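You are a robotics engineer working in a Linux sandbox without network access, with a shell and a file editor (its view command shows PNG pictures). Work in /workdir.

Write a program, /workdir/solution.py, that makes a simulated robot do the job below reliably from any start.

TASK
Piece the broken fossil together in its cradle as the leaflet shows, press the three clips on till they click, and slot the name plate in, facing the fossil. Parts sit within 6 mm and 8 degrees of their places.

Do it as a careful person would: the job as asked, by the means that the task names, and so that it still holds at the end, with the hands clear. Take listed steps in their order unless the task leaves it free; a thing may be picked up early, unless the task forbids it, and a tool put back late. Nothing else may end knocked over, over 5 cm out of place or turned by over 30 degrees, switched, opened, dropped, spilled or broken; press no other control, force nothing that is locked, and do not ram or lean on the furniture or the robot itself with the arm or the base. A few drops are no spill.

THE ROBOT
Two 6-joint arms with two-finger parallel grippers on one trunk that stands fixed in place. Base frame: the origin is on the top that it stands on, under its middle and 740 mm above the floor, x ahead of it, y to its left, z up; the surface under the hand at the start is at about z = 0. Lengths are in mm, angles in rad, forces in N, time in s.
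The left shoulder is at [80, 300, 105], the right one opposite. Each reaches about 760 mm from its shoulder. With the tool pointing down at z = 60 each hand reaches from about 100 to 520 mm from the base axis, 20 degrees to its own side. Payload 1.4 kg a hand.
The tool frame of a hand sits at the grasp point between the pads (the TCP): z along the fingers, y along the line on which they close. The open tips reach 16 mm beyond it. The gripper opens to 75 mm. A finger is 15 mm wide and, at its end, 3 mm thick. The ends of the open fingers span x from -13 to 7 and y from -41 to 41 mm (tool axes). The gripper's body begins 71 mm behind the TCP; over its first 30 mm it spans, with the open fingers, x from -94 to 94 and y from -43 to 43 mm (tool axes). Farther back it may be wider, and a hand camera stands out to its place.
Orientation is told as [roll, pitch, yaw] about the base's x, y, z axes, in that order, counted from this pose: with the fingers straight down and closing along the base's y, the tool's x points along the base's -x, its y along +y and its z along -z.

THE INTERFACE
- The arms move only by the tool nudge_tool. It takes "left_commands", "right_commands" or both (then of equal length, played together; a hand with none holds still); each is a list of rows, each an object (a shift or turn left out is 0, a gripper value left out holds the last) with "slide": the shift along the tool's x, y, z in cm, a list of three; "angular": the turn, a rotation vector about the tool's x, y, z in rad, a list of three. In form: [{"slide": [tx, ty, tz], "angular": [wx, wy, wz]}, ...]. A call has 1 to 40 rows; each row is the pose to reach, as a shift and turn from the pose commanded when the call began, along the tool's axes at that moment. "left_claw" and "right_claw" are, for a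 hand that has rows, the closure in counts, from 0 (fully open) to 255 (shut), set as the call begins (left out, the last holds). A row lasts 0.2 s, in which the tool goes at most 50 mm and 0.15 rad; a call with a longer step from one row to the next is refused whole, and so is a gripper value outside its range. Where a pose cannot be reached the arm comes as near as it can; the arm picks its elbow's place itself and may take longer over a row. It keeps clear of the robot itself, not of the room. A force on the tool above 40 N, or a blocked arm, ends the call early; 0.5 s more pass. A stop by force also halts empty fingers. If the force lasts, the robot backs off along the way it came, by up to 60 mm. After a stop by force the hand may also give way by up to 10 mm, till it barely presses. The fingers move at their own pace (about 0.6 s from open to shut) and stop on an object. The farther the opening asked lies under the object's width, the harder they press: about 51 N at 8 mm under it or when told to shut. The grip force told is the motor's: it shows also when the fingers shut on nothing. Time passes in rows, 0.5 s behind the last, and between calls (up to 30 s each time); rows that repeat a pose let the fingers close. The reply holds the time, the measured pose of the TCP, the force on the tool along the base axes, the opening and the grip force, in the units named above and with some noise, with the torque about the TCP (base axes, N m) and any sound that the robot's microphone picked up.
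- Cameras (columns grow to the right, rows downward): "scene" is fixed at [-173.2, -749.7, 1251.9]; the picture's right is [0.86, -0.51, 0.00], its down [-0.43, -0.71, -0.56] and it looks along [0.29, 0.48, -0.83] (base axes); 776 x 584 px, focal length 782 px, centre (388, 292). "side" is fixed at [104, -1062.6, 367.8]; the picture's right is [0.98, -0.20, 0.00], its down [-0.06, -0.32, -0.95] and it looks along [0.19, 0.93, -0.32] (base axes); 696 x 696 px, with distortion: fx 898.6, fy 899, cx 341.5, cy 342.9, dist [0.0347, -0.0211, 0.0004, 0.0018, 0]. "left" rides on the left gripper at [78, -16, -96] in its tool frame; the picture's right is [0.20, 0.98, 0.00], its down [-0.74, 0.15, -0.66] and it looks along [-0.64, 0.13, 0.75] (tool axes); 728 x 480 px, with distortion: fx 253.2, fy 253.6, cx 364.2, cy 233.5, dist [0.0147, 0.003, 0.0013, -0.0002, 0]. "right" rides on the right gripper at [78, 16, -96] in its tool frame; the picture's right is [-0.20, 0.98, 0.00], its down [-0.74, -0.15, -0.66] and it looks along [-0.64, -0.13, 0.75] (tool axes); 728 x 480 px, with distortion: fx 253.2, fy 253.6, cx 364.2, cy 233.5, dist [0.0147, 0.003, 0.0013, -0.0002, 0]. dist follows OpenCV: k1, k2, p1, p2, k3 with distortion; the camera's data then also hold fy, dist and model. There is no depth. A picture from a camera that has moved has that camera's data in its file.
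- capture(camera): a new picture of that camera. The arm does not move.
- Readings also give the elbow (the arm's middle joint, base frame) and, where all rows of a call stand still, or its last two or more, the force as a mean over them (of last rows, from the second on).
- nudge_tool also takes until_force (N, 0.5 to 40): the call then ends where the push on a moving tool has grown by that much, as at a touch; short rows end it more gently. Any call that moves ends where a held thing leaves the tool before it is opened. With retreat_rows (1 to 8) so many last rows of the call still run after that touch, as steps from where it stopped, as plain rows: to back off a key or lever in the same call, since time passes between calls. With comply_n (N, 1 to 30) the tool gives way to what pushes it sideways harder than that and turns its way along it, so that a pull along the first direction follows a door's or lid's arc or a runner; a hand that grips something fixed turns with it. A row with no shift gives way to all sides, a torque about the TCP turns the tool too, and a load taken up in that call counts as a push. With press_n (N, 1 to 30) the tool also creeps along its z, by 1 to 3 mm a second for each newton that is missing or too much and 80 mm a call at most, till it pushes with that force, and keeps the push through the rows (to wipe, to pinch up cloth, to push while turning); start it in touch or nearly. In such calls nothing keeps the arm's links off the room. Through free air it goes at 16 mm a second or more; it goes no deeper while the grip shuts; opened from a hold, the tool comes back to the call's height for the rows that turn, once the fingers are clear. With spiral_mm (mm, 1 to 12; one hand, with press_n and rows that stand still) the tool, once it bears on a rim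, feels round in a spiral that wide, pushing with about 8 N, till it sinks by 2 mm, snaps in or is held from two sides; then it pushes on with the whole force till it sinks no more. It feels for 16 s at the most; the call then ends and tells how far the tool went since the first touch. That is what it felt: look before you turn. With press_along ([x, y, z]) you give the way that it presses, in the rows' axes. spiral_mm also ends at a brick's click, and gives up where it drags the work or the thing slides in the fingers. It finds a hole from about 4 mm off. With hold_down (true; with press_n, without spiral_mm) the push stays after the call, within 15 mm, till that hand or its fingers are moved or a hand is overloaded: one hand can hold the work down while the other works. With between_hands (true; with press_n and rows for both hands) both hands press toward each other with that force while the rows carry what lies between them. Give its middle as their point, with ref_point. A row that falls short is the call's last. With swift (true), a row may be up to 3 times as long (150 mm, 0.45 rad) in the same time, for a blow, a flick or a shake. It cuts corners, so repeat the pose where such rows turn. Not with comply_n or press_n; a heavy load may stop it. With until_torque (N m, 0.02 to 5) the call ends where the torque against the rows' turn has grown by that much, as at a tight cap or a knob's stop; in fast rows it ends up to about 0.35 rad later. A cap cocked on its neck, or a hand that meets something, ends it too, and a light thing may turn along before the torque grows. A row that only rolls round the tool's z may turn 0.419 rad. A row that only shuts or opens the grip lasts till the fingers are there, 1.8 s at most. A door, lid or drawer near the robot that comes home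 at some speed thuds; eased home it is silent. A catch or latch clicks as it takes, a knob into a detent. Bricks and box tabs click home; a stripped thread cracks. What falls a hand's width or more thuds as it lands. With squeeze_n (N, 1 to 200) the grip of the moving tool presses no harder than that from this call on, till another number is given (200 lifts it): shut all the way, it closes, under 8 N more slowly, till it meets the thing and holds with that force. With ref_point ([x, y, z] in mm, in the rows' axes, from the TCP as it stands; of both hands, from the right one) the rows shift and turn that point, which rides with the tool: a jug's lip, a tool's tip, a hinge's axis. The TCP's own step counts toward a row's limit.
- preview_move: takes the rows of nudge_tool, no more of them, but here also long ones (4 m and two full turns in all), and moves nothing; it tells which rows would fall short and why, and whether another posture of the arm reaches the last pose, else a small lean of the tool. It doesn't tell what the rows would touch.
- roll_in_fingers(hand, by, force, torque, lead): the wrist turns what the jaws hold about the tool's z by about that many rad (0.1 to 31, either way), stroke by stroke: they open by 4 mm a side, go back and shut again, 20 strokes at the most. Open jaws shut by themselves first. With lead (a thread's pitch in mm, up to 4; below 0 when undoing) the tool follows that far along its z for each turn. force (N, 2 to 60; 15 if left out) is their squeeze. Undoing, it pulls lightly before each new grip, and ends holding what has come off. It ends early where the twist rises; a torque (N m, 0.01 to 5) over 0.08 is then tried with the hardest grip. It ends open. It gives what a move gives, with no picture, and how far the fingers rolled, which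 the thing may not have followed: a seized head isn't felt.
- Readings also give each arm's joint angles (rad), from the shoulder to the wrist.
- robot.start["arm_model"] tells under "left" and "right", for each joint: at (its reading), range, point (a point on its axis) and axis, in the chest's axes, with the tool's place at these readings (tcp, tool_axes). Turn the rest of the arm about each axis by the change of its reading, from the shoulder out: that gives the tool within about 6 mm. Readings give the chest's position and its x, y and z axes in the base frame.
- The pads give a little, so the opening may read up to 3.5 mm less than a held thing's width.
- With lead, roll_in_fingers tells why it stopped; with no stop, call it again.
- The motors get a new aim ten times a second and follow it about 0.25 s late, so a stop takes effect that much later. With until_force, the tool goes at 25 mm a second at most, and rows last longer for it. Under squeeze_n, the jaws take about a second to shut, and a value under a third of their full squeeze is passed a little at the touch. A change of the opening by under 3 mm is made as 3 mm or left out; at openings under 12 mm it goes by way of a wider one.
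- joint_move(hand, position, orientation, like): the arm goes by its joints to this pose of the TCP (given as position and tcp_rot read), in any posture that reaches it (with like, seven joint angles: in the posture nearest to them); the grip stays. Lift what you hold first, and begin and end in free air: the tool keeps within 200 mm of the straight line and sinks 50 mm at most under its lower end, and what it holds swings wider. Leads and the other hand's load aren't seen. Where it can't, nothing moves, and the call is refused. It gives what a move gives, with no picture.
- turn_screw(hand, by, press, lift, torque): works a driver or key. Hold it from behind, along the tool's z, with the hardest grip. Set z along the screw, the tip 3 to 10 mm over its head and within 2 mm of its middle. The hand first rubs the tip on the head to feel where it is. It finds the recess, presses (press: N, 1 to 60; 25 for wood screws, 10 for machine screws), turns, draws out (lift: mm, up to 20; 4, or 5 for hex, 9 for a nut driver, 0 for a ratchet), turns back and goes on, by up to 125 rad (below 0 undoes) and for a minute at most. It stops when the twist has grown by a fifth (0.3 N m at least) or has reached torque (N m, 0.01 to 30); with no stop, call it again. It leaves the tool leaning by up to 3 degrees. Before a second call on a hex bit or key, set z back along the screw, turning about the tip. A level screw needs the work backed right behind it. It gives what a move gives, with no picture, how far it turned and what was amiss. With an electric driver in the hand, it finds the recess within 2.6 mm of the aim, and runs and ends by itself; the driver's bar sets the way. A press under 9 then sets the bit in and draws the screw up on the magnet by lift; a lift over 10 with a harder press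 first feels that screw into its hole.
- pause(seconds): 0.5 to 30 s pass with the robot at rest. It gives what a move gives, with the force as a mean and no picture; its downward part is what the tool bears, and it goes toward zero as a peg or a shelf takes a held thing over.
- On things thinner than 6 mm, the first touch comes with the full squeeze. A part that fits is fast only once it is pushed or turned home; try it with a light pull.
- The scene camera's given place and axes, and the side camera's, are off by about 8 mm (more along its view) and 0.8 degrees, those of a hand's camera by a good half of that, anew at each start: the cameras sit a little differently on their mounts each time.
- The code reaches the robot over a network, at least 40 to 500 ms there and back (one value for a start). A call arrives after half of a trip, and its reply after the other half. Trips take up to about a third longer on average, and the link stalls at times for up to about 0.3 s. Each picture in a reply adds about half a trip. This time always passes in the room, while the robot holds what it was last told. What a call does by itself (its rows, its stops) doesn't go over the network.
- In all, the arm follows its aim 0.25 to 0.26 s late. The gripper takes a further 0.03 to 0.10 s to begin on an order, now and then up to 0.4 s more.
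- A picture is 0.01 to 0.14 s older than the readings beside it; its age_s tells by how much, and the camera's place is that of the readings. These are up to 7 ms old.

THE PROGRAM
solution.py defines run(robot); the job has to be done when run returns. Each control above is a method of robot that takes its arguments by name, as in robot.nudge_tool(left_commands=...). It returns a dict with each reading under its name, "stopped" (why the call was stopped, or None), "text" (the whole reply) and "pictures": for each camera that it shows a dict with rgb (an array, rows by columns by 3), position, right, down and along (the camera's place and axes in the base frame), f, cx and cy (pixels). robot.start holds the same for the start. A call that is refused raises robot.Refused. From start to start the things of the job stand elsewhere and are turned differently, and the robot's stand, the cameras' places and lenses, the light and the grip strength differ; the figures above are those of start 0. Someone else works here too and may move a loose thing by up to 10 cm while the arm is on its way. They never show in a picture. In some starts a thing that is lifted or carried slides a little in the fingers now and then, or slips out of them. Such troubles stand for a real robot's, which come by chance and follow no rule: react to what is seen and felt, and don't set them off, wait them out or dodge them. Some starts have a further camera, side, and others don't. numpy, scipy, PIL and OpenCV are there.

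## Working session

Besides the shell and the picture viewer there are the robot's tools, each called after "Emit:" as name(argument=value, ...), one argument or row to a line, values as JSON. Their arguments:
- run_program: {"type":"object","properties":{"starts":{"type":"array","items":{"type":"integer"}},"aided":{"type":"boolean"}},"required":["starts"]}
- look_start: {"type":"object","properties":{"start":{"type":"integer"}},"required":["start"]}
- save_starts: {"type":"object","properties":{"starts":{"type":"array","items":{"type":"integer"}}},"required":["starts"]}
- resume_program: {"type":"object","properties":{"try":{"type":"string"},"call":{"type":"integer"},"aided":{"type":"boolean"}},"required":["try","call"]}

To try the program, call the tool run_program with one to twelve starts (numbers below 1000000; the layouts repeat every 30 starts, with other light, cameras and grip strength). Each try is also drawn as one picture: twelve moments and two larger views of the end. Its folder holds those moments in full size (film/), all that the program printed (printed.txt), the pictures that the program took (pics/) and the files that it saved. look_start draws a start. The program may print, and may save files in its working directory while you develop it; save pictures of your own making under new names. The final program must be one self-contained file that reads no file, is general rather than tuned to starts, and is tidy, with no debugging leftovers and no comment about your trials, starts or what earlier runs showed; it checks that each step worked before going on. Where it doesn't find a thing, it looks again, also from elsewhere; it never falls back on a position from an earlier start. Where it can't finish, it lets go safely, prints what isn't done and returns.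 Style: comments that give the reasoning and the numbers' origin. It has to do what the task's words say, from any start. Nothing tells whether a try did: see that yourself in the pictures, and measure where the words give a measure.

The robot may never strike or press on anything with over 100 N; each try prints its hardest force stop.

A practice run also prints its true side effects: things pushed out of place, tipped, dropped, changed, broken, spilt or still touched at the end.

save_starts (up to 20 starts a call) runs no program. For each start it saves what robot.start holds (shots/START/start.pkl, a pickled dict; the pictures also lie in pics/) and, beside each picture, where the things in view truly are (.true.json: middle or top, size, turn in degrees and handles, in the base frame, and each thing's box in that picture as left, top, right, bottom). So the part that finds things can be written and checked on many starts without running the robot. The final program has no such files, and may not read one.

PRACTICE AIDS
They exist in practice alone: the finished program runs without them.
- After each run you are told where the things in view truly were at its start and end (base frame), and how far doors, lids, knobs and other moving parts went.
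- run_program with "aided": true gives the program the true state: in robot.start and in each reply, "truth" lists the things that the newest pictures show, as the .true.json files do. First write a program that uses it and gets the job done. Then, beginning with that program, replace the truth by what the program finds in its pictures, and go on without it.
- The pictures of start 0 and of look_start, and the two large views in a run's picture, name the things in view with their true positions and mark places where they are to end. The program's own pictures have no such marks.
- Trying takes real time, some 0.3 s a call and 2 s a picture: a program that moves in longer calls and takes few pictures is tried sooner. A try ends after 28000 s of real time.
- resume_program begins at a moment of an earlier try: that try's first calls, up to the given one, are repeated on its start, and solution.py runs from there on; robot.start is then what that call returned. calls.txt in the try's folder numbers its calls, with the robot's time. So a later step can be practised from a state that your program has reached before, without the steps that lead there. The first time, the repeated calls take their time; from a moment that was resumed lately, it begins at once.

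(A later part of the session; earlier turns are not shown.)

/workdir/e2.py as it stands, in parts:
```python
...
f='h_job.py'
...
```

```bash
cd /workdir; cat src/h_job.py
```

```text
# -------------------------------------------------------------------------------------- the job

# Tool poses (x, y, z, yaw, pitch) of the right hand, mirrored for the left, whose pictures cover the table.
# The wrist turns widely between them, which tells the joints' errors apart.
SURVEY = [(250, -360, 140, 0, 0.1), (320, -360, 150, 0.4, 0), (300, -370, 150, 1.3, 0.4), (270, -350, 150, 2.0, 0.4),
          (360, -90, 120, 0.4, 0), (310, -90, 150, -1.0, 0.2), (320, -50, 150, -1.4, 0.2), (290, -200, 150, -1.6, 0.4)]
LOOKOUTS = [np.array([x, y, 10.0]) for x in (180, 360) for y in range(-560, 461, 170)]
PUSHED = spread((0.002, 0.002, 0.05), (5, 5, 0.3))  # how a board or the cradle may have been shifted
SETTLED = spread(0.05, 2)  # how a part may move as it is let go
# Where a part is aimed, one hop after another, till it drops into its guide: a sunflower spiral 3 mm wide.
AIMS = [np.zeros(2)] + [0.65 * math.sqrt(k) * rz(2.4 * k - 0.8)[:2, 0] for k in range(22)]
# In their places the pieces keep 1 mm from each other and from the trough's ends, so there are only 10 mm to
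# spare. To leave room for the last piece, the others go this far toward the wide end: well within the task's 6 mm.
GAP, CLOSE_UP = 1.0, 2.0
ENTRY = {"piece": TROUGH_DEPTH, "clip": STUD_HEIGHT, "plate": SLOT_DEPTH}  # how deep each kind goes into its guide
SUNK = {"piece": 3, "clip": 5, "plate": 5}  # a part that comes down lower than this over its place has found the guide
IN_GUIDE = spread((0.01, 0.01, 0.02), (1.2, 0.6, 0.3))  # the play that a part has there


class Job:
    def __init__(self, robot):
        scene = self.scene = Scene(robot.start)
        self.planner = Planner(scene)
        self.motion = Motion(robot, scene, self.planner)
        self.first_views = [View(arm, robot.start["pictures"][arm.name], scene.readings) for arm in scene.arms]
        # The places in the cradle's frame, in the leaflet's order. The pieces lie on 0.3 mm of felt.
        self.places = {scene.pieces[k]: shift(PIECE_X[k], TROUGH_Y, DECK + 0.3) for k in reversed(range(9))}
        self.places.update({clip: shift(x, TROUGH_Y, DECK) for clip, x in zip(scene.clips, STUDS_X)})
        self.places[scene.plate] = shift(0, SLOT_Y, DECK)
        self.setbacks = 0  # how many steps in a row have failed
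        self.unplanned = collections.Counter()  # how often no way was found for a part
        self.checked = False  # whether the finished fossil has been looked over

    # Looking

    def look_at(self, place, axis=None, choice=0):
        """A view of a place from above, by an arm that holds something if there is one. None if out of reach."""
        arms = [arm for arm in self.scene.arms if self.scene.held(arm)] or self.scene.arms
        options = self.planner.viewpoints(place, arms, axis)
        if not options:
            return None
        arm, posture = options[min(3 * choice, len(options) - 1)]
        self.motion.go(arm, posture, self.planner.far_edge(place), None if self.scene.held(arm) else 0)
        view = self.motion.look(arm)
        self.follow_ground(view, place)
        return view

    def find_in(self, views):
        """Looks in the views for all that is not found."""
        scene = self.scene
        scene.find_ground(views)
        if scene.plate.T is None:
            scene.find_plate(views)
        scene.search(views, "piece")
        scene.search(views, "clip")

    def survey(self):
        """Gets to know the arms and the table from scratch."""
        scene, views = self.scene, []
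        scene.forget_all()
        for view in scene.replay(self.first_views):
            scene.see_fingers(view)
        for arm, (x, y, z, yaw, pitch) in itertools.product(scene.arms, SURVEY):
            T = pose(rz(-yaw * arm.side) @ ry(pitch) @ DOWN, (x, -y * arm.side, z))
            with contextlib.suppress(Setback):  # what a missed view would have shown is looked for later
                self.motion.go(arm, joint_angles(arm.side, T), opening=0)
            views.append(self.motion.look(arm))
            scene.note_tint(views[-1])
        self.find_in(views)
        scene.search(views, "piece", thorough=True)

    def search_at(self, part, place, again=True):
        """Looks at a place from up to three sides, for a part that may have fallen over there."""
        views, axis = [], None
        for _ in range(3):
            view = self.look_at(place, axis)
            if view is not None:
                views.append(view)
                self.find_in([view])
                axis = rz(np.pi / 3) @ (view.arm.where()[:3, 0] if axis is None else axis)
            if part.T is not None or not views:
                return
        self.scene.search_fallen(views, part, place)
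        if part.T is None and part.kind == "piece":
            self.scene.search(views, "piece", thorough=True)
        elif part.T is not None and again and abs(part.middle() - place)[:2].max() > 55:
            place = np.r_[part.middle()[:2], 10]  # at the edge of the search, a mere corner of it may have matched
            part.lose()
            self.search_at(part, place, False)

    def find(self, thing):
        """Looks about for a thing: where it was last seen, then ever farther off, then from other sides."""
        scene, views, start = self.scene, [], np.array([300, -450.0, 10])
        if thing.last_seen is not None:
            start = np.r_[apply(thing.last_seen, thing.shape.centre)[:2], 10]
            if thing in scene.parts:
                self.search_at(thing, start)
        for choice in range(2):
            for place in sorted(LOOKOUTS, key=lambda p: np.linalg.norm(p - start)):
                if thing.T is not None:
                    return
                view = self.look_at(place, None, choice)
                if view is not None:
                    views.append(view)
                    self.find_in([view])
            # Another piece may have been taken for this one: let them all be told apart anew.
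            if thing.T is None and thing.kind == "piece":
                for piece in scene.loose("piece"):
                    piece.lose()
                scene.search(views, "piece", thorough=True)
            for place in scene.unexplained(views, thing) if thing in scene.parts else []:
                if thing.T is None:
                    self.search_at(thing, place)
        if thing.T is None:
            raise LookupError(f"the {thing.name} is nowhere to be seen")

    def follow_ground(self, view, place):
        """Measures the cradle and the boards about a place, which also keeps the arm's errors known there."""
        for thing in [self.scene.cradle, *self.scene.boards]:
            if thing.T is not None and thing.shape.distance(apply(inv(thing.T), place[None]), 90) < 90:
                if self.scene.follow(view, thing, PUSHED) is False:
                    self.scene.forget(thing)

    def follow_around(self, view, place, but):
        """Measures all that lies about a place, so that the fingers keep clear of it."""
        self.follow_ground(view, place)
        for part in self.scene.loose("piece") + self.scene.loose("clip"):
            if part is not but and part.T is not None and np.linalg.norm(part.middle() - place) < 120:
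                if self.scene.follow(view, part, SETTLED) is False:
                    part.lose()
        self.find_in([view])

    def see_held(self, view, part):
        """A part can slide and turn between the pads, but only in their plane. False if it clearly does not show."""
        to_part = adjoint(inv(part.T))
        slid = to_part @ spread((0.002, 0.15, 0.002), (5, 0.05, 5)) @ to_part.T
        part.loosen(slid / 400)
        seen = self.scene.follow(view, part, slid, SHADED) or self.scene.follow(view, part, 9 * slid, SHADED)
        return seen is not False

    def follow_held(self, view, part):
        if not self.see_held(view, part):
            raise Setback(f"the {part.name} does not show between the fingers")

    # Handling

    def posture(self, arm, T, height, lean, pivot=None):
        posture = raised(arm, T, height, lean, pivot)
        if posture is None:
            raise Setback("out of reach")
        return posture[0]

    def hover(self, arm, T, lean, opening=None):
        """Travels to above a tool pose."""
        posture = self.planner.above(arm, T, lean, self.planner.outline(arm))
        if posture is None:
            raise Setback("out of reach")
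        self.motion.go(arm, posture[0], self.planner.far_edge(T[:3, 3]), opening)

    def grasp(self, arm, part, grip):
        """Shuts the fingers on a part. The pads centre it and turn its faces parallel to them."""
        self.motion.shut(arm, part)
        if grip.final:
            caught = max(grip.width - 6, 0.2) < arm.opening < grip.width + 4
        else:  # a fallen part may lie otherwise than it seemed; any hold will do that has nothing fixed in it
            pinch = hand_shape(max(0, round(arm.opening) - 4), arm.side)
            caught = (arm.opening > max(min(part.shape.high - part.shape.low) - 6, 0.2)
                      and self.planner.gaps(pinch, shift(0, 0, 4) @ arm.where(), part)[0] > -0.5)
        if not caught:
            self.motion.open(arm, grip.width + PLAYS[1])
            raise Setback(f"the fingers do not close on the {part.name}")
        pads = shift(0, 0, TIP - 4)
        T = inv(arm.where() @ pads) @ part.where()
        T = pose(turn(np.cross(T[:3, :3] @ grip.G[:3, 1], (0, 1, 0)))) @ T
        T = shift(0, -(T @ grip.G)[1, 3], 0) @ T
        S = spread((0.02, 0.025, 0.02), (1, 0.4, 0.8)) * (1 if grip.final else 4)
        part.put(pads @ T, adjoint(inv(T)) @ S @ adjoint(inv(T)).T, arm)
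        part.grip = grip._replace(width=arm.opening + 1.5)

    def release(self, arm, part):
        """Takes the strain off the arm first, so that it does not spring against the part as the fingers open."""
        with contextlib.suppress(Setback):
            self.motion.move(arm, [arm.joints], 6)
        if part.parent is arm:
            part.hand_to(None)
        for _ in range(3):  # a stop by force halts the fingers, too
            with contextlib.suppress(Setback):
                return self.motion.open(arm, max(part.grip.width + PLAYS[1], 16))

    def pick(self, part, hold):
        scene, arm, grip = self.scene, hold.arm, hold.grip
        self.hover(arm, part.where() @ grip.G, LEAN_TAKING, hold.opening)
        view = self.motion.look(arm)
        scene.see_fingers(view)
        self.follow_around(view, part.middle(), part)
        if part.T is None or not scene.confirm(view, part):
            part.lose()
            self.find_in([view])
            raise Setback(f"the {part.name} is not where it was")
        hold = self.planner.hold(arm, part, part.where(), grip, LEAN_TAKING, PLAYS)
        if hold is None:
            raise Setback(f"no room for the fingers at the {part.name}")
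        over = 7 + apply(part.where(), part.shape.corners)[:, 2].max() - self.planner.lowest(arm, part.where() @ grip.G)
        self.motion.settle(arm, self.posture(arm, part.where() @ grip.G, over, LEAN_TAKING), 15,
                           **self.motion.claw(arm, hold.opening))
        view = self.motion.look(arm)
        self.follow_ground(view, part.middle())
        # In its stand the plate cannot have settled, and a free fit would take the stand's edges for its own.
        if part.T is None or not scene.follow(view, part, None if part.parent else SETTLED, SHADED):
            raise Setback(f"the {part.name} is not under the fingers")
        self.motion.settle(arm, self.posture(arm, part.where() @ grip.G, 0, LEAN_TAKING + 0.04), 7)
        if part.kind == "plate" and not grip.final:  # it lies flat and is thin: the tips must touch the ground
            self.motion.move(arm, [self.posture(arm, part.where() @ grip.G, -4, LEAN_TAKING + 0.04)], 3)
        self.grasp(arm, part, grip)
        self.motion.rise(arm)
        self.follow_held(self.motion.look(arm), part)

    def set_down(self, part, T):
        """Puts a held part on the ground. Unless it is upright and in plain view, it has to be found again."""
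        arm = part.parent
        self.hover(arm, T @ inv(part.T), 0.04)
        view = self.motion.look(arm)
        self.see_held(view, part)
        self.follow_around(view, T[:3, 3], part)
        if min(self.planner.gaps(part.shape, shift(0, 0, 4) @ T, part)) < 1:
            self.planner.blocked.append(T[:3, 3])
            raise Setback("the place for setting down is not free")
        self.motion.settle(arm, self.posture(arm, T @ inv(part.T), 8, 0.04, T[:3, 3]), 15)
        view = self.motion.look(arm)
        known = self.see_held(view, part) and T[2, 2] > 0.999
        self.follow_ground(view, T[:3, 3])
        self.lower(part, T)
        if known and part.T is not None:
            part.put(*self.scene.resting(part, pose(T[:3, :3], part.T[:3, 3]), 0.05, 2))
        else:
            part.lose()

    def lower(self, part, T):
        """Brings a part down till the ground bears it, and lets go."""
        arm = part.parent
        self.motion.move(arm, [self.posture(arm, T @ inv(part.T), -3, 0.04, T[:3, 3])], 4)
        self.release(arm, part)
        self.motion.rise(arm)

    def put_aside(self, part):
        step = self.planner.next_step(part, [])
        if step is None:
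            raise LookupError(f"there is no room to set down the {part.name}")
        self.set_down(part, step.T)

    def pass_over(self, part, step):
        scene, motion, giver, (taker, grip) = self.scene, self.motion, part.parent, step.taker[:2]
        motion.go(giver, self.posture(giver, step.T @ inv(part.T), 0, 0.1))
        self.follow_held(motion.look(giver), part)
        motion.travel(taker, self.posture(taker, part.where() @ grip.G @ shift(0, 0, -50), 0, 0.1),
                      opening=grip.width + PLAYS[0])
        leaving = taker
        try:
            for back in (18, 0):
                if not scene.follow(motion.look(taker), part, SETTLED, SHADED):
                    raise Setback(f"the other hand does not see the {part.name}")
                motion.settle(taker, self.posture(taker, part.where() @ grip.G @ shift(0, 0, -back), 0, 0.04), 8)
            opening = part.grip.width + PLAYS[0]
            self.grasp(taker, part, grip)
            leaving = giver
            motion.open(giver, opening)
        finally:
            motion.move(leaving, [self.posture(leaving, leaving.where() @ shift(0, 0, -50), 0, 0.2)], 12)
        self.follow_held(motion.look(taker), part)

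    # Putting the parts in

    def offset(self, part, place):
        """The part's turn and shift from a place in the cradle. A clip is the same either way round."""
        T = inv(self.scene.cradle.T) @ part.where()
        return change(place @ pose(rz(np.pi * (part.kind == "clip" and T[0, 0] * place[0, 0] < 0))), T)

    def is_home(self, part):
        """Down in its guide (a part on a rim is 5 mm up or more), and within the task's 6 mm and 8 degrees."""
        x = self.offset(part, self.places[part])
        return np.linalg.norm(x[:3]) < 0.11 and np.linalg.norm(x[3:5]) < 5.5 and x[5] < 2.8

    def watch(self, part):
        """Measures the cradle from the hand that holds a part, and checks the pieces next to that part's place.
        The part itself is measured only from high up: lower down, its guide's edges would be taken for its own."""
        scene, view = self.scene, self.motion.look(part.parent)
        if self.offset(part, self.places[part])[5] > 35:
            self.follow_held(view, part)
        if not scene.follow(view, scene.cradle, PUSHED):
            scene.forget(scene.cradle)
            raise Setback("the cradle is not where it was")
        for piece in scene.pieces:
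            if piece.done and part.kind == "piece" and abs(self.places[piece] - self.places[part]).max() < 40:
                if scene.shows(view, piece) is False:
                    piece.done = False
                    raise Setback(f"the {piece.name} does not show in its place")

    def free_span(self, piece):
        """How far from its place a piece can go along the trough: toward the narrow end, and the wide one."""
        k, pieces, span = self.scene.pieces.index(piece), self.scene.pieces, []
        for j in (k - 1, k + 1):
            if j in (-1, 9):
                span.append((j - k) * GAP)
            else:
                span.append(pieces[j].T[0, 3] - PIECE_X[j] + (j - k) * GAP if pieces[j].done else (j - k) * 10)
        return span

    def aim(self, part, place, height, aside=(0, 0)):
        """The posture that holds a part over a place in the cradle."""
        T = self.scene.cradle.T @ place @ shift(*aside, 0)
        return self.posture(part.parent, T @ inv(part.T), height, LEAN_PLACING[part.kind], T[:3, 3])

    def enter(self, part, place):
        """Gets a part into its guide. The arm is too soft to drag it over the rim, so it hops."""
        entry, trim = ENTRY[part.kind], np.zeros(2)
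        for k, aim in enumerate(AIMS):
            lift = max(self.offset(part, place)[5], entry) + 5 if k else entry + 4
            self.motion.move(part.parent, [self.aim(part, place, h, aim + trim) for h in (lift, lift, -2, -2)], 4)
            if part.kind == "clip" and self.motion.clicked:  # an easy one needs no more than the hop
                return
            if k % 4 == 1 or self.offset(part, place)[5] < SUNK[part.kind]:
                self.watch(part)
            x = self.offset(part, place)
            if self.holds_fast(part, place, x[5] < SUNK[part.kind]):
                return
            if part.kind == "clip" and not SUNK["clip"] <= x[5] < entry + 2.5:
                self.mend_depth(part, entry + 0.5 - x[5])
            trim += 0.5 * np.clip(aim - x[3:5], -2, 2)
        raise Setback(f"the {part.name} does not go in")

    def holds_fast(self, part, place, sunk):
        """Is a part in after a hop? A piece is when it has sunk, a clip when it snaps, the plate when it feels so."""
        if part.kind == "plate":
            return self.seat(part, place)
        return sunk and (part.kind == "piece" or self.press_on(part, place))

    def mend_depth(self, clip, rise):
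        """A clip that does not snap stands on its studs, whatever height the pictures gave. What one camera
        tells poorly is distance, so the error is mended along the line of sight."""
        sight = clip.middle() - clip.parent.camera()[0][:3, 3]
        clip.T = inv(clip.parent.where()) @ shift(*sight * rise / sight[2]) @ clip.where()

    def approach(self, part, place, height):
        self.motion.settle(part.parent, self.aim(part, place, height), 10)
        self.watch(part)
        if self.offset(part, place)[5] > height + 4:
            raise Setback(f"something is in the {part.name}'s way")

    def lay_in(self, piece, place):
        """A piece goes down 4 mm short of its wider neighbour, and is then slid up to it."""
        k = self.scene.pieces.index(piece)
        for height in (27, TROUGH_DEPTH + 4):  # over the other pieces, then over the rim
            low, high = self.free_span(piece)
            along = max(high - 4, (low + high) / 2) if k else high - 4
            self.approach(piece, place @ shift(along, 0, 0), height)
        along = max(along, min(low + 2.5, high))
        self.enter(piece, place @ shift(along, 0, 0))
        # Friction holds the soft arm back, so its aim moves on by what is missing.
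        aim = goal = min(CLOSE_UP, (9 - k) * GAP) if k else along
        for _ in range(6):
            if self.offset(piece, place)[3] < goal - 0.5:
                self.motion.move(piece.parent, [self.aim(piece, place, 1, (aim, 0))], 3, shake=True)
                aim += min(goal - self.offset(piece, place)[3], 3)
        self.motion.move(piece.parent, [self.aim(piece, place, -1, self.offset(piece, place)[3:5])], 3)

    def seat(self, plate, place):
        """Slides the plate to and fro along the slot with 3 N and presses it down after each slide: its lower
        corner finds the slot and then the slot's end, where the other corner drops in too. Once it is in, play
        and the arm's give let it slide some 5 mm; on the rim or beside the slot it goes over twice as far."""
        arm, along, stops = plate.parent, self.scene.cradle.T[:3, 0], [np.inf]
        point = apply(self.scene.cradle.T, place[:3, 3])
        for way in (1, -1, 1, -1):
            self.motion.press(arm, self.aim(plate, place, self.offset(plate, place)[5]), point, 3 * way * along)
            stops.append(self.offset(plate, place)[3])
            self.motion.press(arm, self.aim(plate, place, 0, (stops[-1], 0)), point, -3 * UP)
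            if abs(stops[-1] - stops[-2]) < 8.5:
                return True
        return False

    def press_on(self, clip, place):
        """A clip takes 5 to 25 N. The push grows till it is heard to snap."""
        arm, motion, posture = clip.parent, self.motion, self.aim(clip, place, 0)
        try:
            for force in (10, 18, 26, 33):
                motion.press(arm, posture, apply(arm.tool_at(posture), (0, 0, 12)), -force * UP, 10)
                if motion.clicked:
                    break
        finally:
            motion.move(arm, [posture], 15)
        return motion.clicked

    def push_in(self, part, place):
        """Puts a clip on its studs or the plate in its slot. Once a clip has snapped it is home, whatever else
        went wrong, and must be let go: lifted again, it would take the cradle along."""
        self.motion.clicked = False
        try:
            for height in (12, 4):
                self.approach(part, place, ENTRY[part.kind] + height)
            self.enter(part, place)
        except Setback:
            if part.kind != "clip" or not self.motion.clicked:
                raise

    def insert(self, part, goal):
        scene, motion, arm = self.scene, self.motion, part.parent
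        place = inv(scene.cradle.T) @ goal
        self.hover(arm, goal @ inv(part.T), LEAN_PLACING[part.kind])
        self.watch(part)
        if part.kind == "piece":
            self.lay_in(part, place)
            place = place @ shift(self.offset(part, place)[3], 0, 0)
        else:
            self.push_in(part, place)
        self.release(arm, part)
        part.put(place, IN_GUIDE, scene.cradle)
        part.done = part.kind == "clip"  # the click tells more than a picture could
        motion.rise(arm)
        if part.kind == "piece":
            view = motion.look(arm)
            self.follow_ground(view, part.middle())
            part.done = part.T is not None and bool(scene.shows(view, part)) and self.is_home(part)

    def inspect(self, parts):
        """Looks at pieces in the cradle from across the trough, which shows best how they lie. Only those that
        do not show as expected are measured anew, as the lines on neighbouring pieces can mislead a free fit.
        The plate is measured aslant from both sides: from above, a corner that hangs on an end does not show.
        Parts that are not home count as loose again."""
        scene, doubts = self.scene, {part: [] for part in parts}
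        for choice, part in itertools.product(range(2), parts):
            cradle, view = scene.cradle.T, None
            if part is scene.plate:
                view = self.look_at(apply(cradle, (0, SLOT_Y + (-95, 95)[choice], 10)), cradle[:3, 0])
            elif part in doubts:
                view = self.look_at(part.middle(), cradle[:3, 1], choice)
            if scene.cradle.T is None:
                raise Setback("the cradle is not where it was")
            for other in list(doubts if view is not None else []):
                if np.linalg.norm(other.middle() - part.middle()) < 80:
                    doubts[other].append(view)
                    if other.kind == "piece" and scene.shows(view, other):
                        del doubts[other]
        for part in parts:
            seen = [scene.follow(view, part, 4 * SETTLED) for view in scene.replay(doubts.get(part, []))]
            if False in seen and not any(seen):
                part.lose()
            else:
                part.done = self.is_home(part)
                part.hand_to(scene.cradle if part.done else None)

    # The whole

    def carry_on(self, part):
        """Picks a part up or brings it on by one step. Each step is planned from what is known now."""
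        goal = self.scene.cradle.T @ self.places[part]
        step = self.planner.next_step(part, [goal] + [goal @ pose(rz(np.pi))] * (part.kind == "clip"))
        if step is None:
            self.unplanned[part] += 1
            if self.unplanned[part] > 2 or isinstance(part.parent, Arm):
                raise LookupError(f"no arm can bring the {part.name} to its place")
            part.lose()
            raise Setback(f"no grip fits the {part.name} as it was seen")
        lying_at = None if isinstance(part.parent, Arm) else part.where()[:3, 3]
        try:
            if lying_at is not None:
                self.pick(part, step.hold)
            elif step.kind == "home":
                self.insert(part, step.T)
            else:
                self.planner.shun(part, step.hold)  # so that it is not taken the same way again
                if step.kind == "down":
                    self.set_down(part, step.T)
                else:
                    self.pass_over(part, step)
        except Setback:
            self.planner.shun(part, step.hold, lying_at)
            raise

    def advance(self, part):
        """Does the next thing that the first unfinished part calls for."""
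        scene = self.scene
        held = next(filter(None, map(scene.held, scene.arms)), None)
        if scene.cradle.T is None:
            self.find(scene.cradle)
        elif part.kind != "clip" and part.parent is scene.cradle:
            self.inspect([part])
        elif held is not None and (held is not part or self.setbacks > 2):
            self.put_aside(held)
        elif part.T is None:
            self.find(part)
        elif part.kind != "clip" and held is None and self.is_home(part):
            self.inspect([part])
        elif part.kind != "piece" and not self.checked:  # once the clips are on, no piece can be mended
            self.inspect(scene.pieces[::-1])
            self.checked = all(piece.done for piece in scene.pieces)
        else:
            self.carry_on(part)

    def work(self):
        steps, failed = collections.Counter(), collections.Counter()
        self.survey()
        while not all(part.done for part in self.places):
            part = next(part for part in self.places if not part.done)
            steps[part] += 1
            if steps[part] > 45:  # a part takes 2 to 4 steps, and about 7 more after a fall
                raise LookupError(f"the {part.name} could not be put in")
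            try:
                self.advance(part)
                self.setbacks = 0
            except (Setback, np.linalg.LinAlgError) as setback:
                print(f"Trying again: {setback}.")
                self.setbacks += 1
                failed[part] += 1
                if failed[part] % 6 == 0:
                    self.survey()

    def wind_up(self, arm):
        """Sets down what a hand still holds, at a free place or else where it is, and draws the hand back."""
        for attempt in range(4):
            with contextlib.suppress(Setback, LookupError):
                part = self.scene.held(arm)
                if part is not None and attempt < 2:
                    self.put_aside(part)
                elif part is not None:
                    self.lower(part, self.scene.resting(part, part.where(), 0, 0)[0])
                return self.motion.park(arm)

    def run(self):
        try:
            self.work()
        except LookupError as trouble:
            print(f"Stopping: {trouble}.")
        for arm in sorted(self.scene.arms, key=lambda a: self.scene.held(a) is None):
            self.wind_up(arm)
        left = [part.name for part in self.places if not part.done]
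        print("Not done: " + ", ".join(left) if left else "The fossil is mounted.")


def run(robot):
    Job(robot).run()
```

```bash
cd /workdir; ./tr 028_start104 203 227 | cut -c1-260; sed -n '219,227p' runs/028_start104/calls.txt | cut -c1-200; ls runs/028_start104/pics | sed -n '1,400p' | awk -F_ '$1>=218 && $1<=228' | tr '\n' ' '
```

```text
203     see piece 6  True 0.82 0.82 L633 [0.6 0.0 -0.2][0.2 0.1 -0.0] inhand [0.6 0.0 -0.2][0.2 0.1 -0.0]
203 STEP ('home', 'left', '1.3', '[0.15 -0.01 -0.99]', '[-4.7 0.2 25.2]', '[319 -143 26]', 'tilt 0', 'daring', 0)
203 INSERT piece 6 from the wide end
206     see piece 6  True 0.79 0.78 L632 [0.1 0.1 -0.1][-0.0 0.0 0.0] inhand [0.1 0.1 -0.1][-0.0 0.0 0.0]
206     shows piece 5  True 0.85 L620 [-0.3 -0.0 0.2][-0.0 -0.5 -0.7]
206   OFFSET [3.1 -1.2 -0.5][0.7 -2.0 46.2]
209     settle miss [-0.3 0.0 4.1] [1 -2 -12 11 -3 2]
210     shows piece 5  True 0.84 L687 [-0.3 -0.0 0.2][0.3 -0.7 -0.5]
210   OFFSET [1.1 -0.8 0.2][-2.0 0.5 31.0]
210 PRINT Trying again: something is in the piece 6 from the wide end's way.
210 STEP ('home', 'left', '3.3', '[0.15 -0.01 -0.99]', '[-4.7 0.2 25.2]', '[319 -143 26]', 'tilt 0', 'daring', 0)
210 INSERT piece 6 from the wide end
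213     see piece 6  True 0.80 0.80 L634 [0.0 -0.0 -0.0][0.0 0.0 0.0] inhand [0.0 -0.0 -0.0][0.0 0.0 0.0]
213     shows piece 5  True 0.82 L614 [-0.2 0.0 0.2][0.2 -0.6 -0.9]
213   OFFSET [3.3 -1.9 0.2][-0.5 2.6 49.6]
215     settle miss [0.6 0.2 1.2] [1 -4 3 -3 1 -2]
216     shows piece 5  True 0.84 L692 [-0.4 -0.1 0.2][0.0 -0.6 -0.6]
216   OFFSET [1.3 -0.7 -0.0][-1.4 0.6 28.1]
217     settle miss [-0.4 -0.0 -0.3] [-1 -4 8 -5 1 2]
218     shows piece 5  True 0.84 L770 [-0.4 -0.2 0.3][-0.1 -0.7 -0.2]
218   OFFSET [0.2 -0.1 0.0][-0.4 -0.7 8.6]
219     hop [0.2 -0.3 0.0][1.3 -0.2 0.5] F [2.5 -1.0 0.2]
220     shows piece 5  True 0.81 L820 [0.1 0.0 0.1][0.2 -0.7 0.3]
220   OFFSET [0.3 -0.3 -0.0][0.3 -0.4 0.7]
220   ENTERED piece 1
221     slide [2.6 1.6 5.1]
222     slide [2.5 1.6 4.9]
222     laid [0.5 -0.3 -0.0][2.5 1.6 4.9]
226     shows piece 6  True 0.77 L465 [1.1 -0.0 1.3][-0.4 -0.1 -0.4]
226   HOME piece 6 from the wide end True [0.0 0.0 0.0][2.5 0.0 0.0]
226 ==== INSTALL piece 7 from the wide end t=457
226   HOME piece 7 from the wide end False [0.0 0.1 107.3][-305.0 -86.2 -17.0]
226 STEP ('home', 'left', '2.1', '[0.43 0.00 -0.90]', '[-5.6 0.0 24.6]', '[334 -116 26]', 'tilt 0', 'daring', 0)
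226 PICK piece 7 from the wide end
219 448.2 s nudge_tool
220 448.4 s capture
221 451.6 s nudge_tool
222 452.7 s nudge_tool
223 453.8 s nudge_tool
224 455.2 s nudge_tool
225 457.0 s nudge_tool
226 457.1 s capture
227 460.8 s nudge_tool
219_right.json 219_right.png 221_right.json 221_right.png 228_right.json 228_right.png 
```

```bash
cd /workdir; cat src/g_motion.py; grep -n '    def ' src/e_scene.py
```

```text
# --------------------------------------------------------------------------------------- motion

STIFFNESS = np.array([80.0, 80, 80, 10, 10, 10])  # N m per rad: how hard each joint pulls toward its command
FRICTION = 0.01  # the most by which a free joint comes to rest off its command
# A fading shake (rad) frees the joints of their friction; with these signs the fingertips hardly move.
SHAKE = np.outer([0.014, -0.012, 0.01, -0.008, 0.006, -0.004, 0.002, 0, 0], [1, 1, -1, 1, -1, 1])
SQUEEZE = {"piece": 30, "clip": 200, "plate": 200}  # N; clips and plate are pushed home by the pads' friction


class Setback(Exception):
    """A step did not work out. The job takes stock and tries again."""


class Motion:
    """Moves the arms in joint space, so that the elbow and the wrist go the way that was planned."""

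    def __init__(self, robot, scene, planner):
        self.robot, self.scene, self.planner = robot, scene, planner
        self.parked, self.clicked = set(), False
        self.adrift = set()  # arms whose command is only guessed since a stop

    def send(self, arm, postures, **options):
        base = inv(linkage(arm.side, arm.command)[0])
        rows = [{"slide": (D[:3, 3] / 10).tolist(), "angular": turn_vector(D[:3, :3]).tolist()}
                for D in (base @ linkage(arm.side, a)[0] for a in postures)]
        try:
            reply = self.robot.nudge_tool(**{arm.name + "_commands": rows}, **options)
        except self.robot.Refused as refusal:
            raise Setback(f"a move was refused ({refusal})") from None
        self.scene.update(reply)
        self.clicked |= any(sound in reply["text"].partition("heard")[2] for sound in ("snap", "click"))
        trouble = reply["stopped"] or "out of reach" in reply["text"] and "the arm fell short"
        arm.command = arm.joints if trouble else postures[-1]
        if trouble:
            self.adrift.add(arm)
        part = self.scene.held(arm)
        # The pads give by up to 3.5 mm; fingers that have closed further hold nothing.
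        if part is not None and arm.opening < max(part.grip.width - 7, 0.2):
            part.lose()
            raise Setback(f"the {part.name} slipped out")
        if trouble:
            raise Setback(trouble)

    def move(self, arm, postures, pace=40, shake=False, **options):
        """Goes through the postures by at most `pace` mm a row, and a matching turn (the limits are 50 and 0.15)."""
        path = [arm.command]
        for b in postures:
            a = path[-1]
            fine = [linkage(arm.side, a + (b - a) * s)[0] for s in np.linspace(0, 1, 13)]
            steps = np.array([change(A, B) for A, B in zip(fine, fine[1:])])
            rate = max(np.linalg.norm(steps[:, 3:], axis=1).max(), 300 * np.linalg.norm(steps[:, :3], axis=1).max())
            path += list(np.linspace(a, b, 2 + int(12 * rate / pace))[1:])
        path = path[1:] + (list(path[-1] + SHAKE) if shake else path[-1:])
        self.parked.discard(arm)
        for first in range(0, len(path), 40):
            self.send(arm, path[first:first + 40], **options)

    def claw(self, arm, opening):
        return {arm.name + "_claw": round(255 * (1 - min(opening, 75) / 75))}

    def open(self, arm, opening):
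        self.send(arm, [arm.command] * 3, **self.claw(arm, opening))

    def shut(self, arm, part):
        self.send(arm, [arm.command] * 7, squeeze_n=SQUEEZE[part.kind], **self.claw(arm, 0))

    def settle(self, arm, a, pace=12, **options):
        """An exact move in free air. After the shake the joints rest on their command, and so tell where that
        truly is. Stiff joints may need the move again to come within 1.5 mm."""
        for _ in range(3):
            self.move(arm, [a], pace, shake=True, **options)
            arm.command = a + 0.7 * np.clip(arm.joints - a, -2 * FRICTION, 2 * FRICTION)
            if np.linalg.norm(change(arm.tool_at(a), arm.where())[3:]) < 1.5:
                break

    def press(self, arm, a, point, force, pace=6):
        """Goes to a posture and on by as much as makes the soft joints push on a point with a force (a vector)."""
        _, points, axes = linkage(arm.side, a)
        torques = (axes * np.cross(point - points, force)).sum(1) / 1000
        self.move(arm, [np.clip(a + torques / STIFFNESS, LOWEST, HIGHEST)], pace)

    def rise(self, arm):
        """Straight up to the carrying height."""
        T = arm.where()
        height = self.planner.carrying_height() + 2 - self.planner.lowest(arm, T)
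        if height > 3:
            postures = [raised(arm, T, h, 0) or raised(arm, T, h, 0.4) for h in np.minimum((12, 30, height), height)]
            self.move(arm, [p[0] for p in postures if p], 15)

    def travel(self, arm, goal, far=0, opening=None):
        self.rise(arm)
        far = max(far, self.planner.far_edge(arm.where()[:3, 3]))
        self.move(arm, self.planner.route(arm, goal, far), **({} if opening is None else self.claw(arm, opening)))
        if arm in self.adrift:  # in free air the joints tell where it is
            self.adrift.remove(arm)
            arm.command = arm.joints

    def park(self, arm):
        """Beside its own foot, out of the other arm's way."""
        if arm not in self.parked:
            self.travel(arm, joint_angles(arm.side, pose(DOWN, (200, 345 * arm.side, 150))))
            self.parked.add(arm)

    def go(self, arm, goal, far=0, opening=None):
        """Travels with the other arm parked."""
        self.park(next(a for a in self.scene.arms if a is not arm))
        self.travel(arm, goal, far, opening)

    def look(self, arm):
        return View(arm, self.robot.capture(camera=arm.name)["pictures"][arm.name], self.scene.readings)
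80:    def __init__(self, start):
94:    def found(self):
98:    def small_things(self):
101:    def loose(self, kind):
105:    def held(self, arm):
108:    def forget(self, ground):
115:    def forget_all(self):
126:    def update(self, reply):
130:    def recall(self, readings):
134:    def replay(self, views):
141:    def floor(self, points):
152:    def resting(self, part, T, yaw, sideways):
172:    def in_camera(self, view, thing):
184:    def hands(self, view):
188:    def around(self, view, but):
194:    def fit(self, view, thing, moved=0):
198:    def accept(self, view, thing, fit):
210:    def in_sight(self, view, thing, fit):
215:    def shows(self, view, thing):
222:    def follow(self, view, thing, moved=None, enough=SEEN):
239:    def see_fingers(self, view):
246:    def calibrate(self, pairs):
262:    def bare(self, view, known):
267:    def hues(self, view):
271:    def note_tint(self, view):
276:    def from_above(self, view, picture, z, xs, ys):
279:    def find_large(self, views, thing, z, features, template, yaws):
316:    def find_cradle(self, views):
317:        def features(hues):
321:        def template(x, y):
329:    def find_board(self, views, board):
330:        def features(hues):
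333:        def template(x, y):
339:    def find_ground(self, views):
345:    def find_plate(self, views):
363:    def colour_map(self, view, kind, known):
373:    def blobs(self, view, colours):
384:    def far_limit(self, part):
389:    def unexplained(self, views, part):
399:    def try_pose(self, view, part, T, S):
406:    def read_top(self, view, place, tilt):
422:    def match_silhouette(self, view, colours, place, part, rest):
438:    def sightings(self, view, kind, known, thorough=False, near=None):
464:    def search(self, views, kind, thorough=False):
493:    def news(self, view, kind):
510:    def scan(self, views, fresh, part, spots, turns, yaws):
533:    def judge(self, views, fresh, part, T, S):
543:    def search_fallen(self, views, part, place):
564:    def confirm(self, view, part):
```

```bash
cd /workdir; sed -n '172,245p' src/e_scene.py; grep -n "TROUGH\|PIECE_X\|DECK" src/b_shapes.py | head -30
```

```text
    def in_camera(self, view, thing):
        """A thing's expected pose in the camera's frame, its covariance, and its change with the state."""
        (C, by_camera), (T, by_thing) = view.arm.camera(), thing.placed()
        T = inv(C) @ T
        J = by_thing - adjoint(inv(T)) @ by_camera
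        # A thing may look a pixel too large or too small, and so too near or too far. A held one looks
        # the same in each picture, so its errors do not average out.
        ray = inv(T)[:3, 3] - thing.shape.centre
        pixels = 3 if thing.parent is view.arm and thing is not self.fingers else 1
        ray = np.r_[0, 0, 0, ray] * pixels * np.linalg.norm(ray) / (view.focal[0] * thing.shape.radius)
        return T, J @ self.kalman.P @ J.T + spread(0.001, 0.12) + np.outer(ray, ray), J

    def hands(self, view):
        C = inv(view.arm.camera()[0])
        return [(hand_shape(round(arm.opening), arm.side), C @ arm.where()) for arm in self.arms]

    def around(self, view, but):
        """Everything but one thing, placed in the camera's frame."""
        C = inv(view.arm.camera()[0])
        placed = [(t.shape, C @ t.where()) for t in self.found() if t is not but]
        return placed if but is self.fingers else placed + self.hands(view)

    def fit(self, view, thing, moved=0):
        T, S, _ = self.in_camera(view, thing)
        return Fit(view, thing.shape, T, S + moved, self.around(view, thing))

    def accept(self, view, thing, fit):
        """The Kalman update. The fit has already weighed the picture against the expectation."""
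        for _ in range(3):
            T, S, J = self.in_camera(view, thing)
            gain = np.linalg.solve(S, J @ self.kalman.P).T
            x = change(T, fit.T)
            self.kalman.correct(gain @ x)
            if np.linalg.norm(x[:3]) < 0.02 and np.linalg.norm(x[3:]) < 8:
                break
        P = self.kalman.P - gain @ (S - np.linalg.inv(np.linalg.inv(S) + fit.H)) @ gain.T
        self.kalman.P = (P + P.T) / 2

    def in_sight(self, view, thing, fit):
        """Does enough of a thing's outline show to judge by? That is about its own width in the picture."""
        span = thing.shape.radius * view.focal[0] / np.linalg.norm(apply(fit.T, thing.shape.centre))
        return fit.length >= min(max(80, 2 * span), 400)

    def shows(self, view, thing):
        """True if a view shows a thing where it is expected, False if it should but does not, else None."""
        fit = self.fit(view, thing)
        if not self.in_sight(view, thing, fit) or ABSENT < fit.quality < SEEN:
            return None
        return bool(fit.quality >= SEEN)

    def follow(self, view, thing, moved=None, enough=SEEN):
        """The same, but the thing is also measured. `moved` is the covariance of a push or slip, which is
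        believed only if the picture then fits clearly better."""
        fit = self.fit(view, thing)
        if not self.in_sight(view, thing, fit):
            return None
        if moved is not None:
            other = self.fit(view, thing, moved)
            clearly = 0.14 if thing is self.plate and thing.parent is view.arm else 0.07  # edge on, it fits any edge
            if other.quality > max(enough, fit.quality + clearly) and other.length > 0.7 * fit.length:
                thing.loosen(moved)
                fit = other
        if fit.quality < enough:
            return False if fit.quality < ABSENT else None
        self.accept(view, thing, fit)
        return True

    def see_fingers(self, view):
        """The fingers' outline tells how the camera sits on its mount."""
        self.fingers.shape = finger_shape(view.arm.opening)
        self.fingers.put(np.eye(4), spread(0.003, 0.2), view.arm)
        self.follow(view, self.fingers)
        self.fingers.put(None)

113:DECK, TROUGH_Y, TROUGH_END, TROUGH_DEPTH = 26.0, -8.0, 140.5, 5.0
128:PIECE_X = (-123.7, -93.5, -62.6, -32.0, -1.3, 30.6, 62.3, 93.5, 123.8)
143:        section = [(f * half_width(PIECE_X[k] + x) / (1 - f * TAPER * slope), z)
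153:    end, y, top = TROUGH_END, TROUGH_Y, DECK + 4.9
157:    solids = [box(-157, 157, -65.2, 65.2, 0, DECK - 0.8, WOOD, shade=0.8),
158:              solid(level(157, 65.2, DECK - 0.8), level(156.2, 64.4, DECK), WOOD, shade=0.8),
159:              slab(felt, DECK, DECK + 0.3, FELT),
160:              box(-end - 7.5, -end, y - narrow - rim, y + narrow + rim, DECK, top, WOOD),
161:              box(end, end + 7.5, y - wide - rim, y + wide + rim, DECK, top, WOOD)]
164:                            (-end, y + s * (narrow + rim))], DECK, top, WOOD))
165:        solids += [rod(x, y + s * STUD_Y, 2.4, DECK, DECK + STUD_HEIGHT, (130, 80, 20), sides=8, shade=0.9,
167:    return Shape(solids + frame(0, SLOT_Y, (35.7, 3), (40.5, 7.1), DECK, DECK + SLOT_DEPTH, WOOD, SHADOW), 3.5)
```

```bash
cd /workdir; python - <<'E'
import cv2,numpy as np,glob
fs=sorted(glob.glob('runs/028_start104/pics/*_right.png'))
print([f.split('/')[-1][:3] for f in fs if 215<=int(f.split('/')[-1][:3])<=240 or int(f.split('/')[-1][:3])>=320 and int(f.split('/')[-1][:3])<=345])
E
./tq 028_start104 320 345 'shows|HOME|see piece' | cut -c1-120; cat dev/trace.py | head -120
```

```text
['217', '219', '221', '228']
321 shows piece 9 True 0.80 L466 [0.2 0.2 0.1][0.1 0.3 0.6]
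321 HOME piece 9 True [0.0 0.0 0.0][1.5 0.0 -0.0]
321 ==== INSTALL clip 1 t=644
324 shows piece 1 True 0.74 L517 [-0.6 0.0 -0.3][-0.5 1.2 -2.7]
324 shows piece 2 True 0.49 L446 [-0.4 0.0 0.1][0.3 1.3 -0.7]
324 shows piece 3 True 0.72 L584 [-0.6 0.2 0.1][1.8 -0.1 0.7]
326 shows piece 4 True 0.72 L371 [-1.1 0.1 0.5][0.3 0.6 0.0]
326 shows piece 5 True 0.49 L470 [-0.7 0.0 -0.3][-1.0 -0.3 0.8]
326 shows piece 6 True 0.57 L364 [-0.4 -0.2 0.2][0.4 -0.9 8.0]
328 shows piece 7 True 0.53 L387 [-0.6 0.1 -0.1][0.9 -0.7 3.3]
328 shows piece 8 True 0.66 L317 [-0.5 0.1 -0.3][3.2 -1.0 4.2]
328 shows piece 9 True 0.64 L375 [-0.5 -0.0 0.1][1.2 0.3 1.4]
328 HOME piece 1 True [0.0 0.0 0.0][1.9 -0.0 0.0]
328 HOME piece 2 True [0.0 0.0 0.0][1.4 0.0 0.0]
328 HOME piece 3 True [0.0 0.0 0.0][1.6 0.0 0.0]
328 HOME piece 4 True [0.0 0.0 0.0][0.6 0.0 -0.0]
328 HOME piece 5 True [0.0 0.0 0.0][2.0 0.0 -0.0]
328 HOME piece 6 True [0.0 0.0 0.0][2.5 0.0 -0.0]
328 HOME piece 7 True [0.0 0.0 0.0][3.2 0.0 -0.0]
328 HOME piece 8 True [0.0 0.0 0.0][2.0 0.0 -0.0]
328 HOME piece 9 True [0.0 0.0 0.0][1.5 0.0 -0.0]
328 STEP (pass, right, 2.9, [1.00 0.00 0.00], [-12.7 -38.0 6.0], [254 -10 115], tilt 45, d, 0)
335 grasp off [0.1 0.0 -0.2][-0.3 0.0 -0.2] width 9.9 of 10.4
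337 STEP (pass, right, 2.0, [1.00 0.00 0.00], [-12.5 -38.2 6.1], [254 -10 115], tilt 45, d, 0)


def _instrument(rec, echo=False):
    import time, builtins
    out = []
    f = lambda v, p=1: '[' + ' '.join('%.*f' % (p, x) for x in np.ravel(v)) + ']'
    def say(*a):
        line = '%3d ' % len(rec.log) + ' '.join(map(str, a)); out.append(line)
        if echo: builtins.print(line)
    globals()['print'] = lambda *a: (say('PRINT', *a), None if echo else builtins.print(len(rec.log), *a))
    def six(x): return f(np.degrees(x[:3])) + f(x[3:])
    def wrap(cls, name, before=None, after=None):
        if not hasattr(cls, name): return
        old = getattr(cls, name)
        def new(self, *a, **k):
            c = before(self, *a, **k) if before else None
            r = old(self, *a, **k)
            if after: after(self, c, r, *a, **k)
            return r
        setattr(cls, name, new)
    def inventory(job, *_):
        for t in [job.scene.cradle, *job.scene.boards, *job.scene.parts]:
            say('  ', t.name, 'MISSING' if t.T is None else f(t.middle(), 0) + ' yaw %.0f tilt %.0f' % (np.degrees(math.atan2(t.where()[1, 0], t.where()[0, 0])), np.degrees(math.acos(min(1, t.where()[2, 2])))))
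    wrap(Job, 'survey', after=inventory)
    wrap(Job, 'run', after=lambda j, *_: [say('END', p.name, p.done, six(j.offset(p, j.places[p])) if p.T is not None and j.scene.cradle.T is not None else None) for p in j.places] + [say('CPU', time.process_time())])
    now = {}
    def adv(j, p):
        if now.get('part') is not p: say('==== INSTALL', p.name, 't=%.0f' % next((r['time_s'] for n, k, r in rec.log[::-1] if 'time_s' in r), 0))
        now['part'] = p
    wrap(Job, 'advance', adv)
    wrap(Job, 'inspect', lambda j, p: say('==== INSPECT', len(p)))
    wrap(Job, 'search_at', lambda j, p, pl, *a: say('SEARCH AT', f(pl, 0)), lambda j, c, r, p, pl, *a: say('  FOUND', None if p.T is None else f(p.middle(), 0) + ' up ' + f(p.where()[2, :3], 2) + ' x ' + f(p.where()[:3, 0], 2)))
    wrap(Scene, 'search_fallen', lambda s, *a: time.process_time(), lambda s, c, r, *a: say('  FALLEN cpu %.0f' % (time.process_time() - c)))
    wrap(Job, 'find', lambda j, t, *a: say('FIND', t.name))
    wrap(Planner, 'next_step', None, lambda p, c, r, *a: say('STEP', r and (r.kind, r.hold.arm.name, '%.1f' % r.cost, f(r.hold.grip.G[:3, 2], 2), f(r.hold.grip.G[:3, 3]), f(r.T[:3, 3], 0), 'tilt %.0f' % np.degrees(math.acos(min(1, r.T[2, 2]))), 'daring', p.daring)))
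    for n in ('pick', 'set_down', 'pass_over', 'insert', 'press_on', 'put_aside'):
        wrap(Job, n, lambda j, p, *a, n=n: say(n.upper(), p.name))
    wrap(Job, 'grasp', lambda j, arm, p, g: change(p.where() @ g.G, arm.where()), lambda j, c, r, arm, p, g: say('  grasp off', six(c), 'width %.1f of %.1f' % (arm.opening, g.width)))
    wrap(Job, 'watch', None, lambda j, c, r, p: say('  OFFSET', six(j.offset(p, j.places[p]))))
    wrap(Job, 'is_home', None, lambda j, c, r, p: say('  HOME', p.name, r, six(j.offset(p, j.places[p]))))
    last = {}
    wrap(Scene, 'fit', None, lambda s, c, r, v, t, *a: last.setdefault('fits', []).append(r))
    def b(s, v, t, *a):
        last['fits'] = []; return s.in_camera(v, t)[0], t.T
    def a(s, c, r, v, t, *x):
        if len(rec.log) > 36 and t.kind != 'fingers':
            say('    see', t.name[:8], r, ' '.join('%.2f' % q.quality for q in last['fits']), 'L%d' % last['fits'][0].length, six(change(c[0], s.in_camera(v, t)[0])) if r else '', ('inhand ' + six(change(c[1], t.T))) if r and isinstance(t.parent, Arm) else '')
    wrap(Scene, 'follow', b, a); wrap(Scene, 'confirm', b, a)
    wrap(Scene, 'shows', b, lambda s, c, r, v, t: say('    shows', t.name[:8], r, '%.2f' % last['fits'][0].quality, 'L%d' % last['fits'][0].length, six(change(c[0], last['fits'][0].T))))
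    wrap(Job, 'seat', None, lambda j, c, r, *a: say('  SEAT', r))
    def sent(m, c, r, arm, postures, **k):
        r = rec.log[-1][2]
        extra = [l for l in r['text'].split('\n') if not l.startswith(('left_', 'right_', 'chest', 'taken time', 'time_s', 'left joints', 'right joints'))]
        if extra: say('    TEXT', extra)
    wrap(Motion, 'send', None, sent)
    wrap(Motion, 'settle', None, lambda m, c, r, arm, a, *x, **k: say('    settle miss', f(arm.where()[:3, 3] - arm.tool_at(a)[:3, 3]), f((arm.joints - a) * 1e3, 0)))
    wrap(Motion, 'press', None, lambda m, c, r, arm, a, pt, F, *x: say('    press', f(F), 'miss', f(arm.where()[:3, 3] - arm.tool_at(a)[:3, 3]), f(np.degrees(change(arm.tool_at(a), arm.where())[:3])), 'F', f(rec.log[-1][2][arm.name + '_contact_force']), 'spare %.2f' % spare_travel(arm.command)))
    wrap(Job, 'enter', lambda j, p, pl, *a: last.update(enter=(j, p, pl), n=0), lambda j, c, r, p, pl, *a: (say('  ENTERED', p.kind, last['n']), last.pop('enter')))
    def hop(m, c, r, arm, ps, *a, **k):
        if 'enter' in last and len(ps) == 4 and last['enter'][1].T is not None:
            j, p, pl = last['enter']; last['n'] += 1; say('    hop', six(j.offset(p, pl)), 'F', f(rec.log[-1][2][arm.name + '_contact_force']))
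    wrap(Motion, 'move', None, hop)
    wrap(Job, 'lay_in', None, lambda j, c, r, p, pl: say('    laid', six(j.offset(p, pl))))
    def slid(m, c, r, arm, ps, *a, **k):
        p = m.scene.held(arm)
        if a == (3,) and p is not None: say('    slide', f((inv(m.scene.cradle.T) @ p.where())[:3, 3] - (PIECE_X[m.scene.pieces.index(p)], TROUGH_Y, DECK + .3)))
    wrap(Motion, 'move', None, slid)
    wrap(Planner, 'route', None, lambda p, c, r, *a: len(r) > 1 and say('    via', len(r) - 1))
    return out
```

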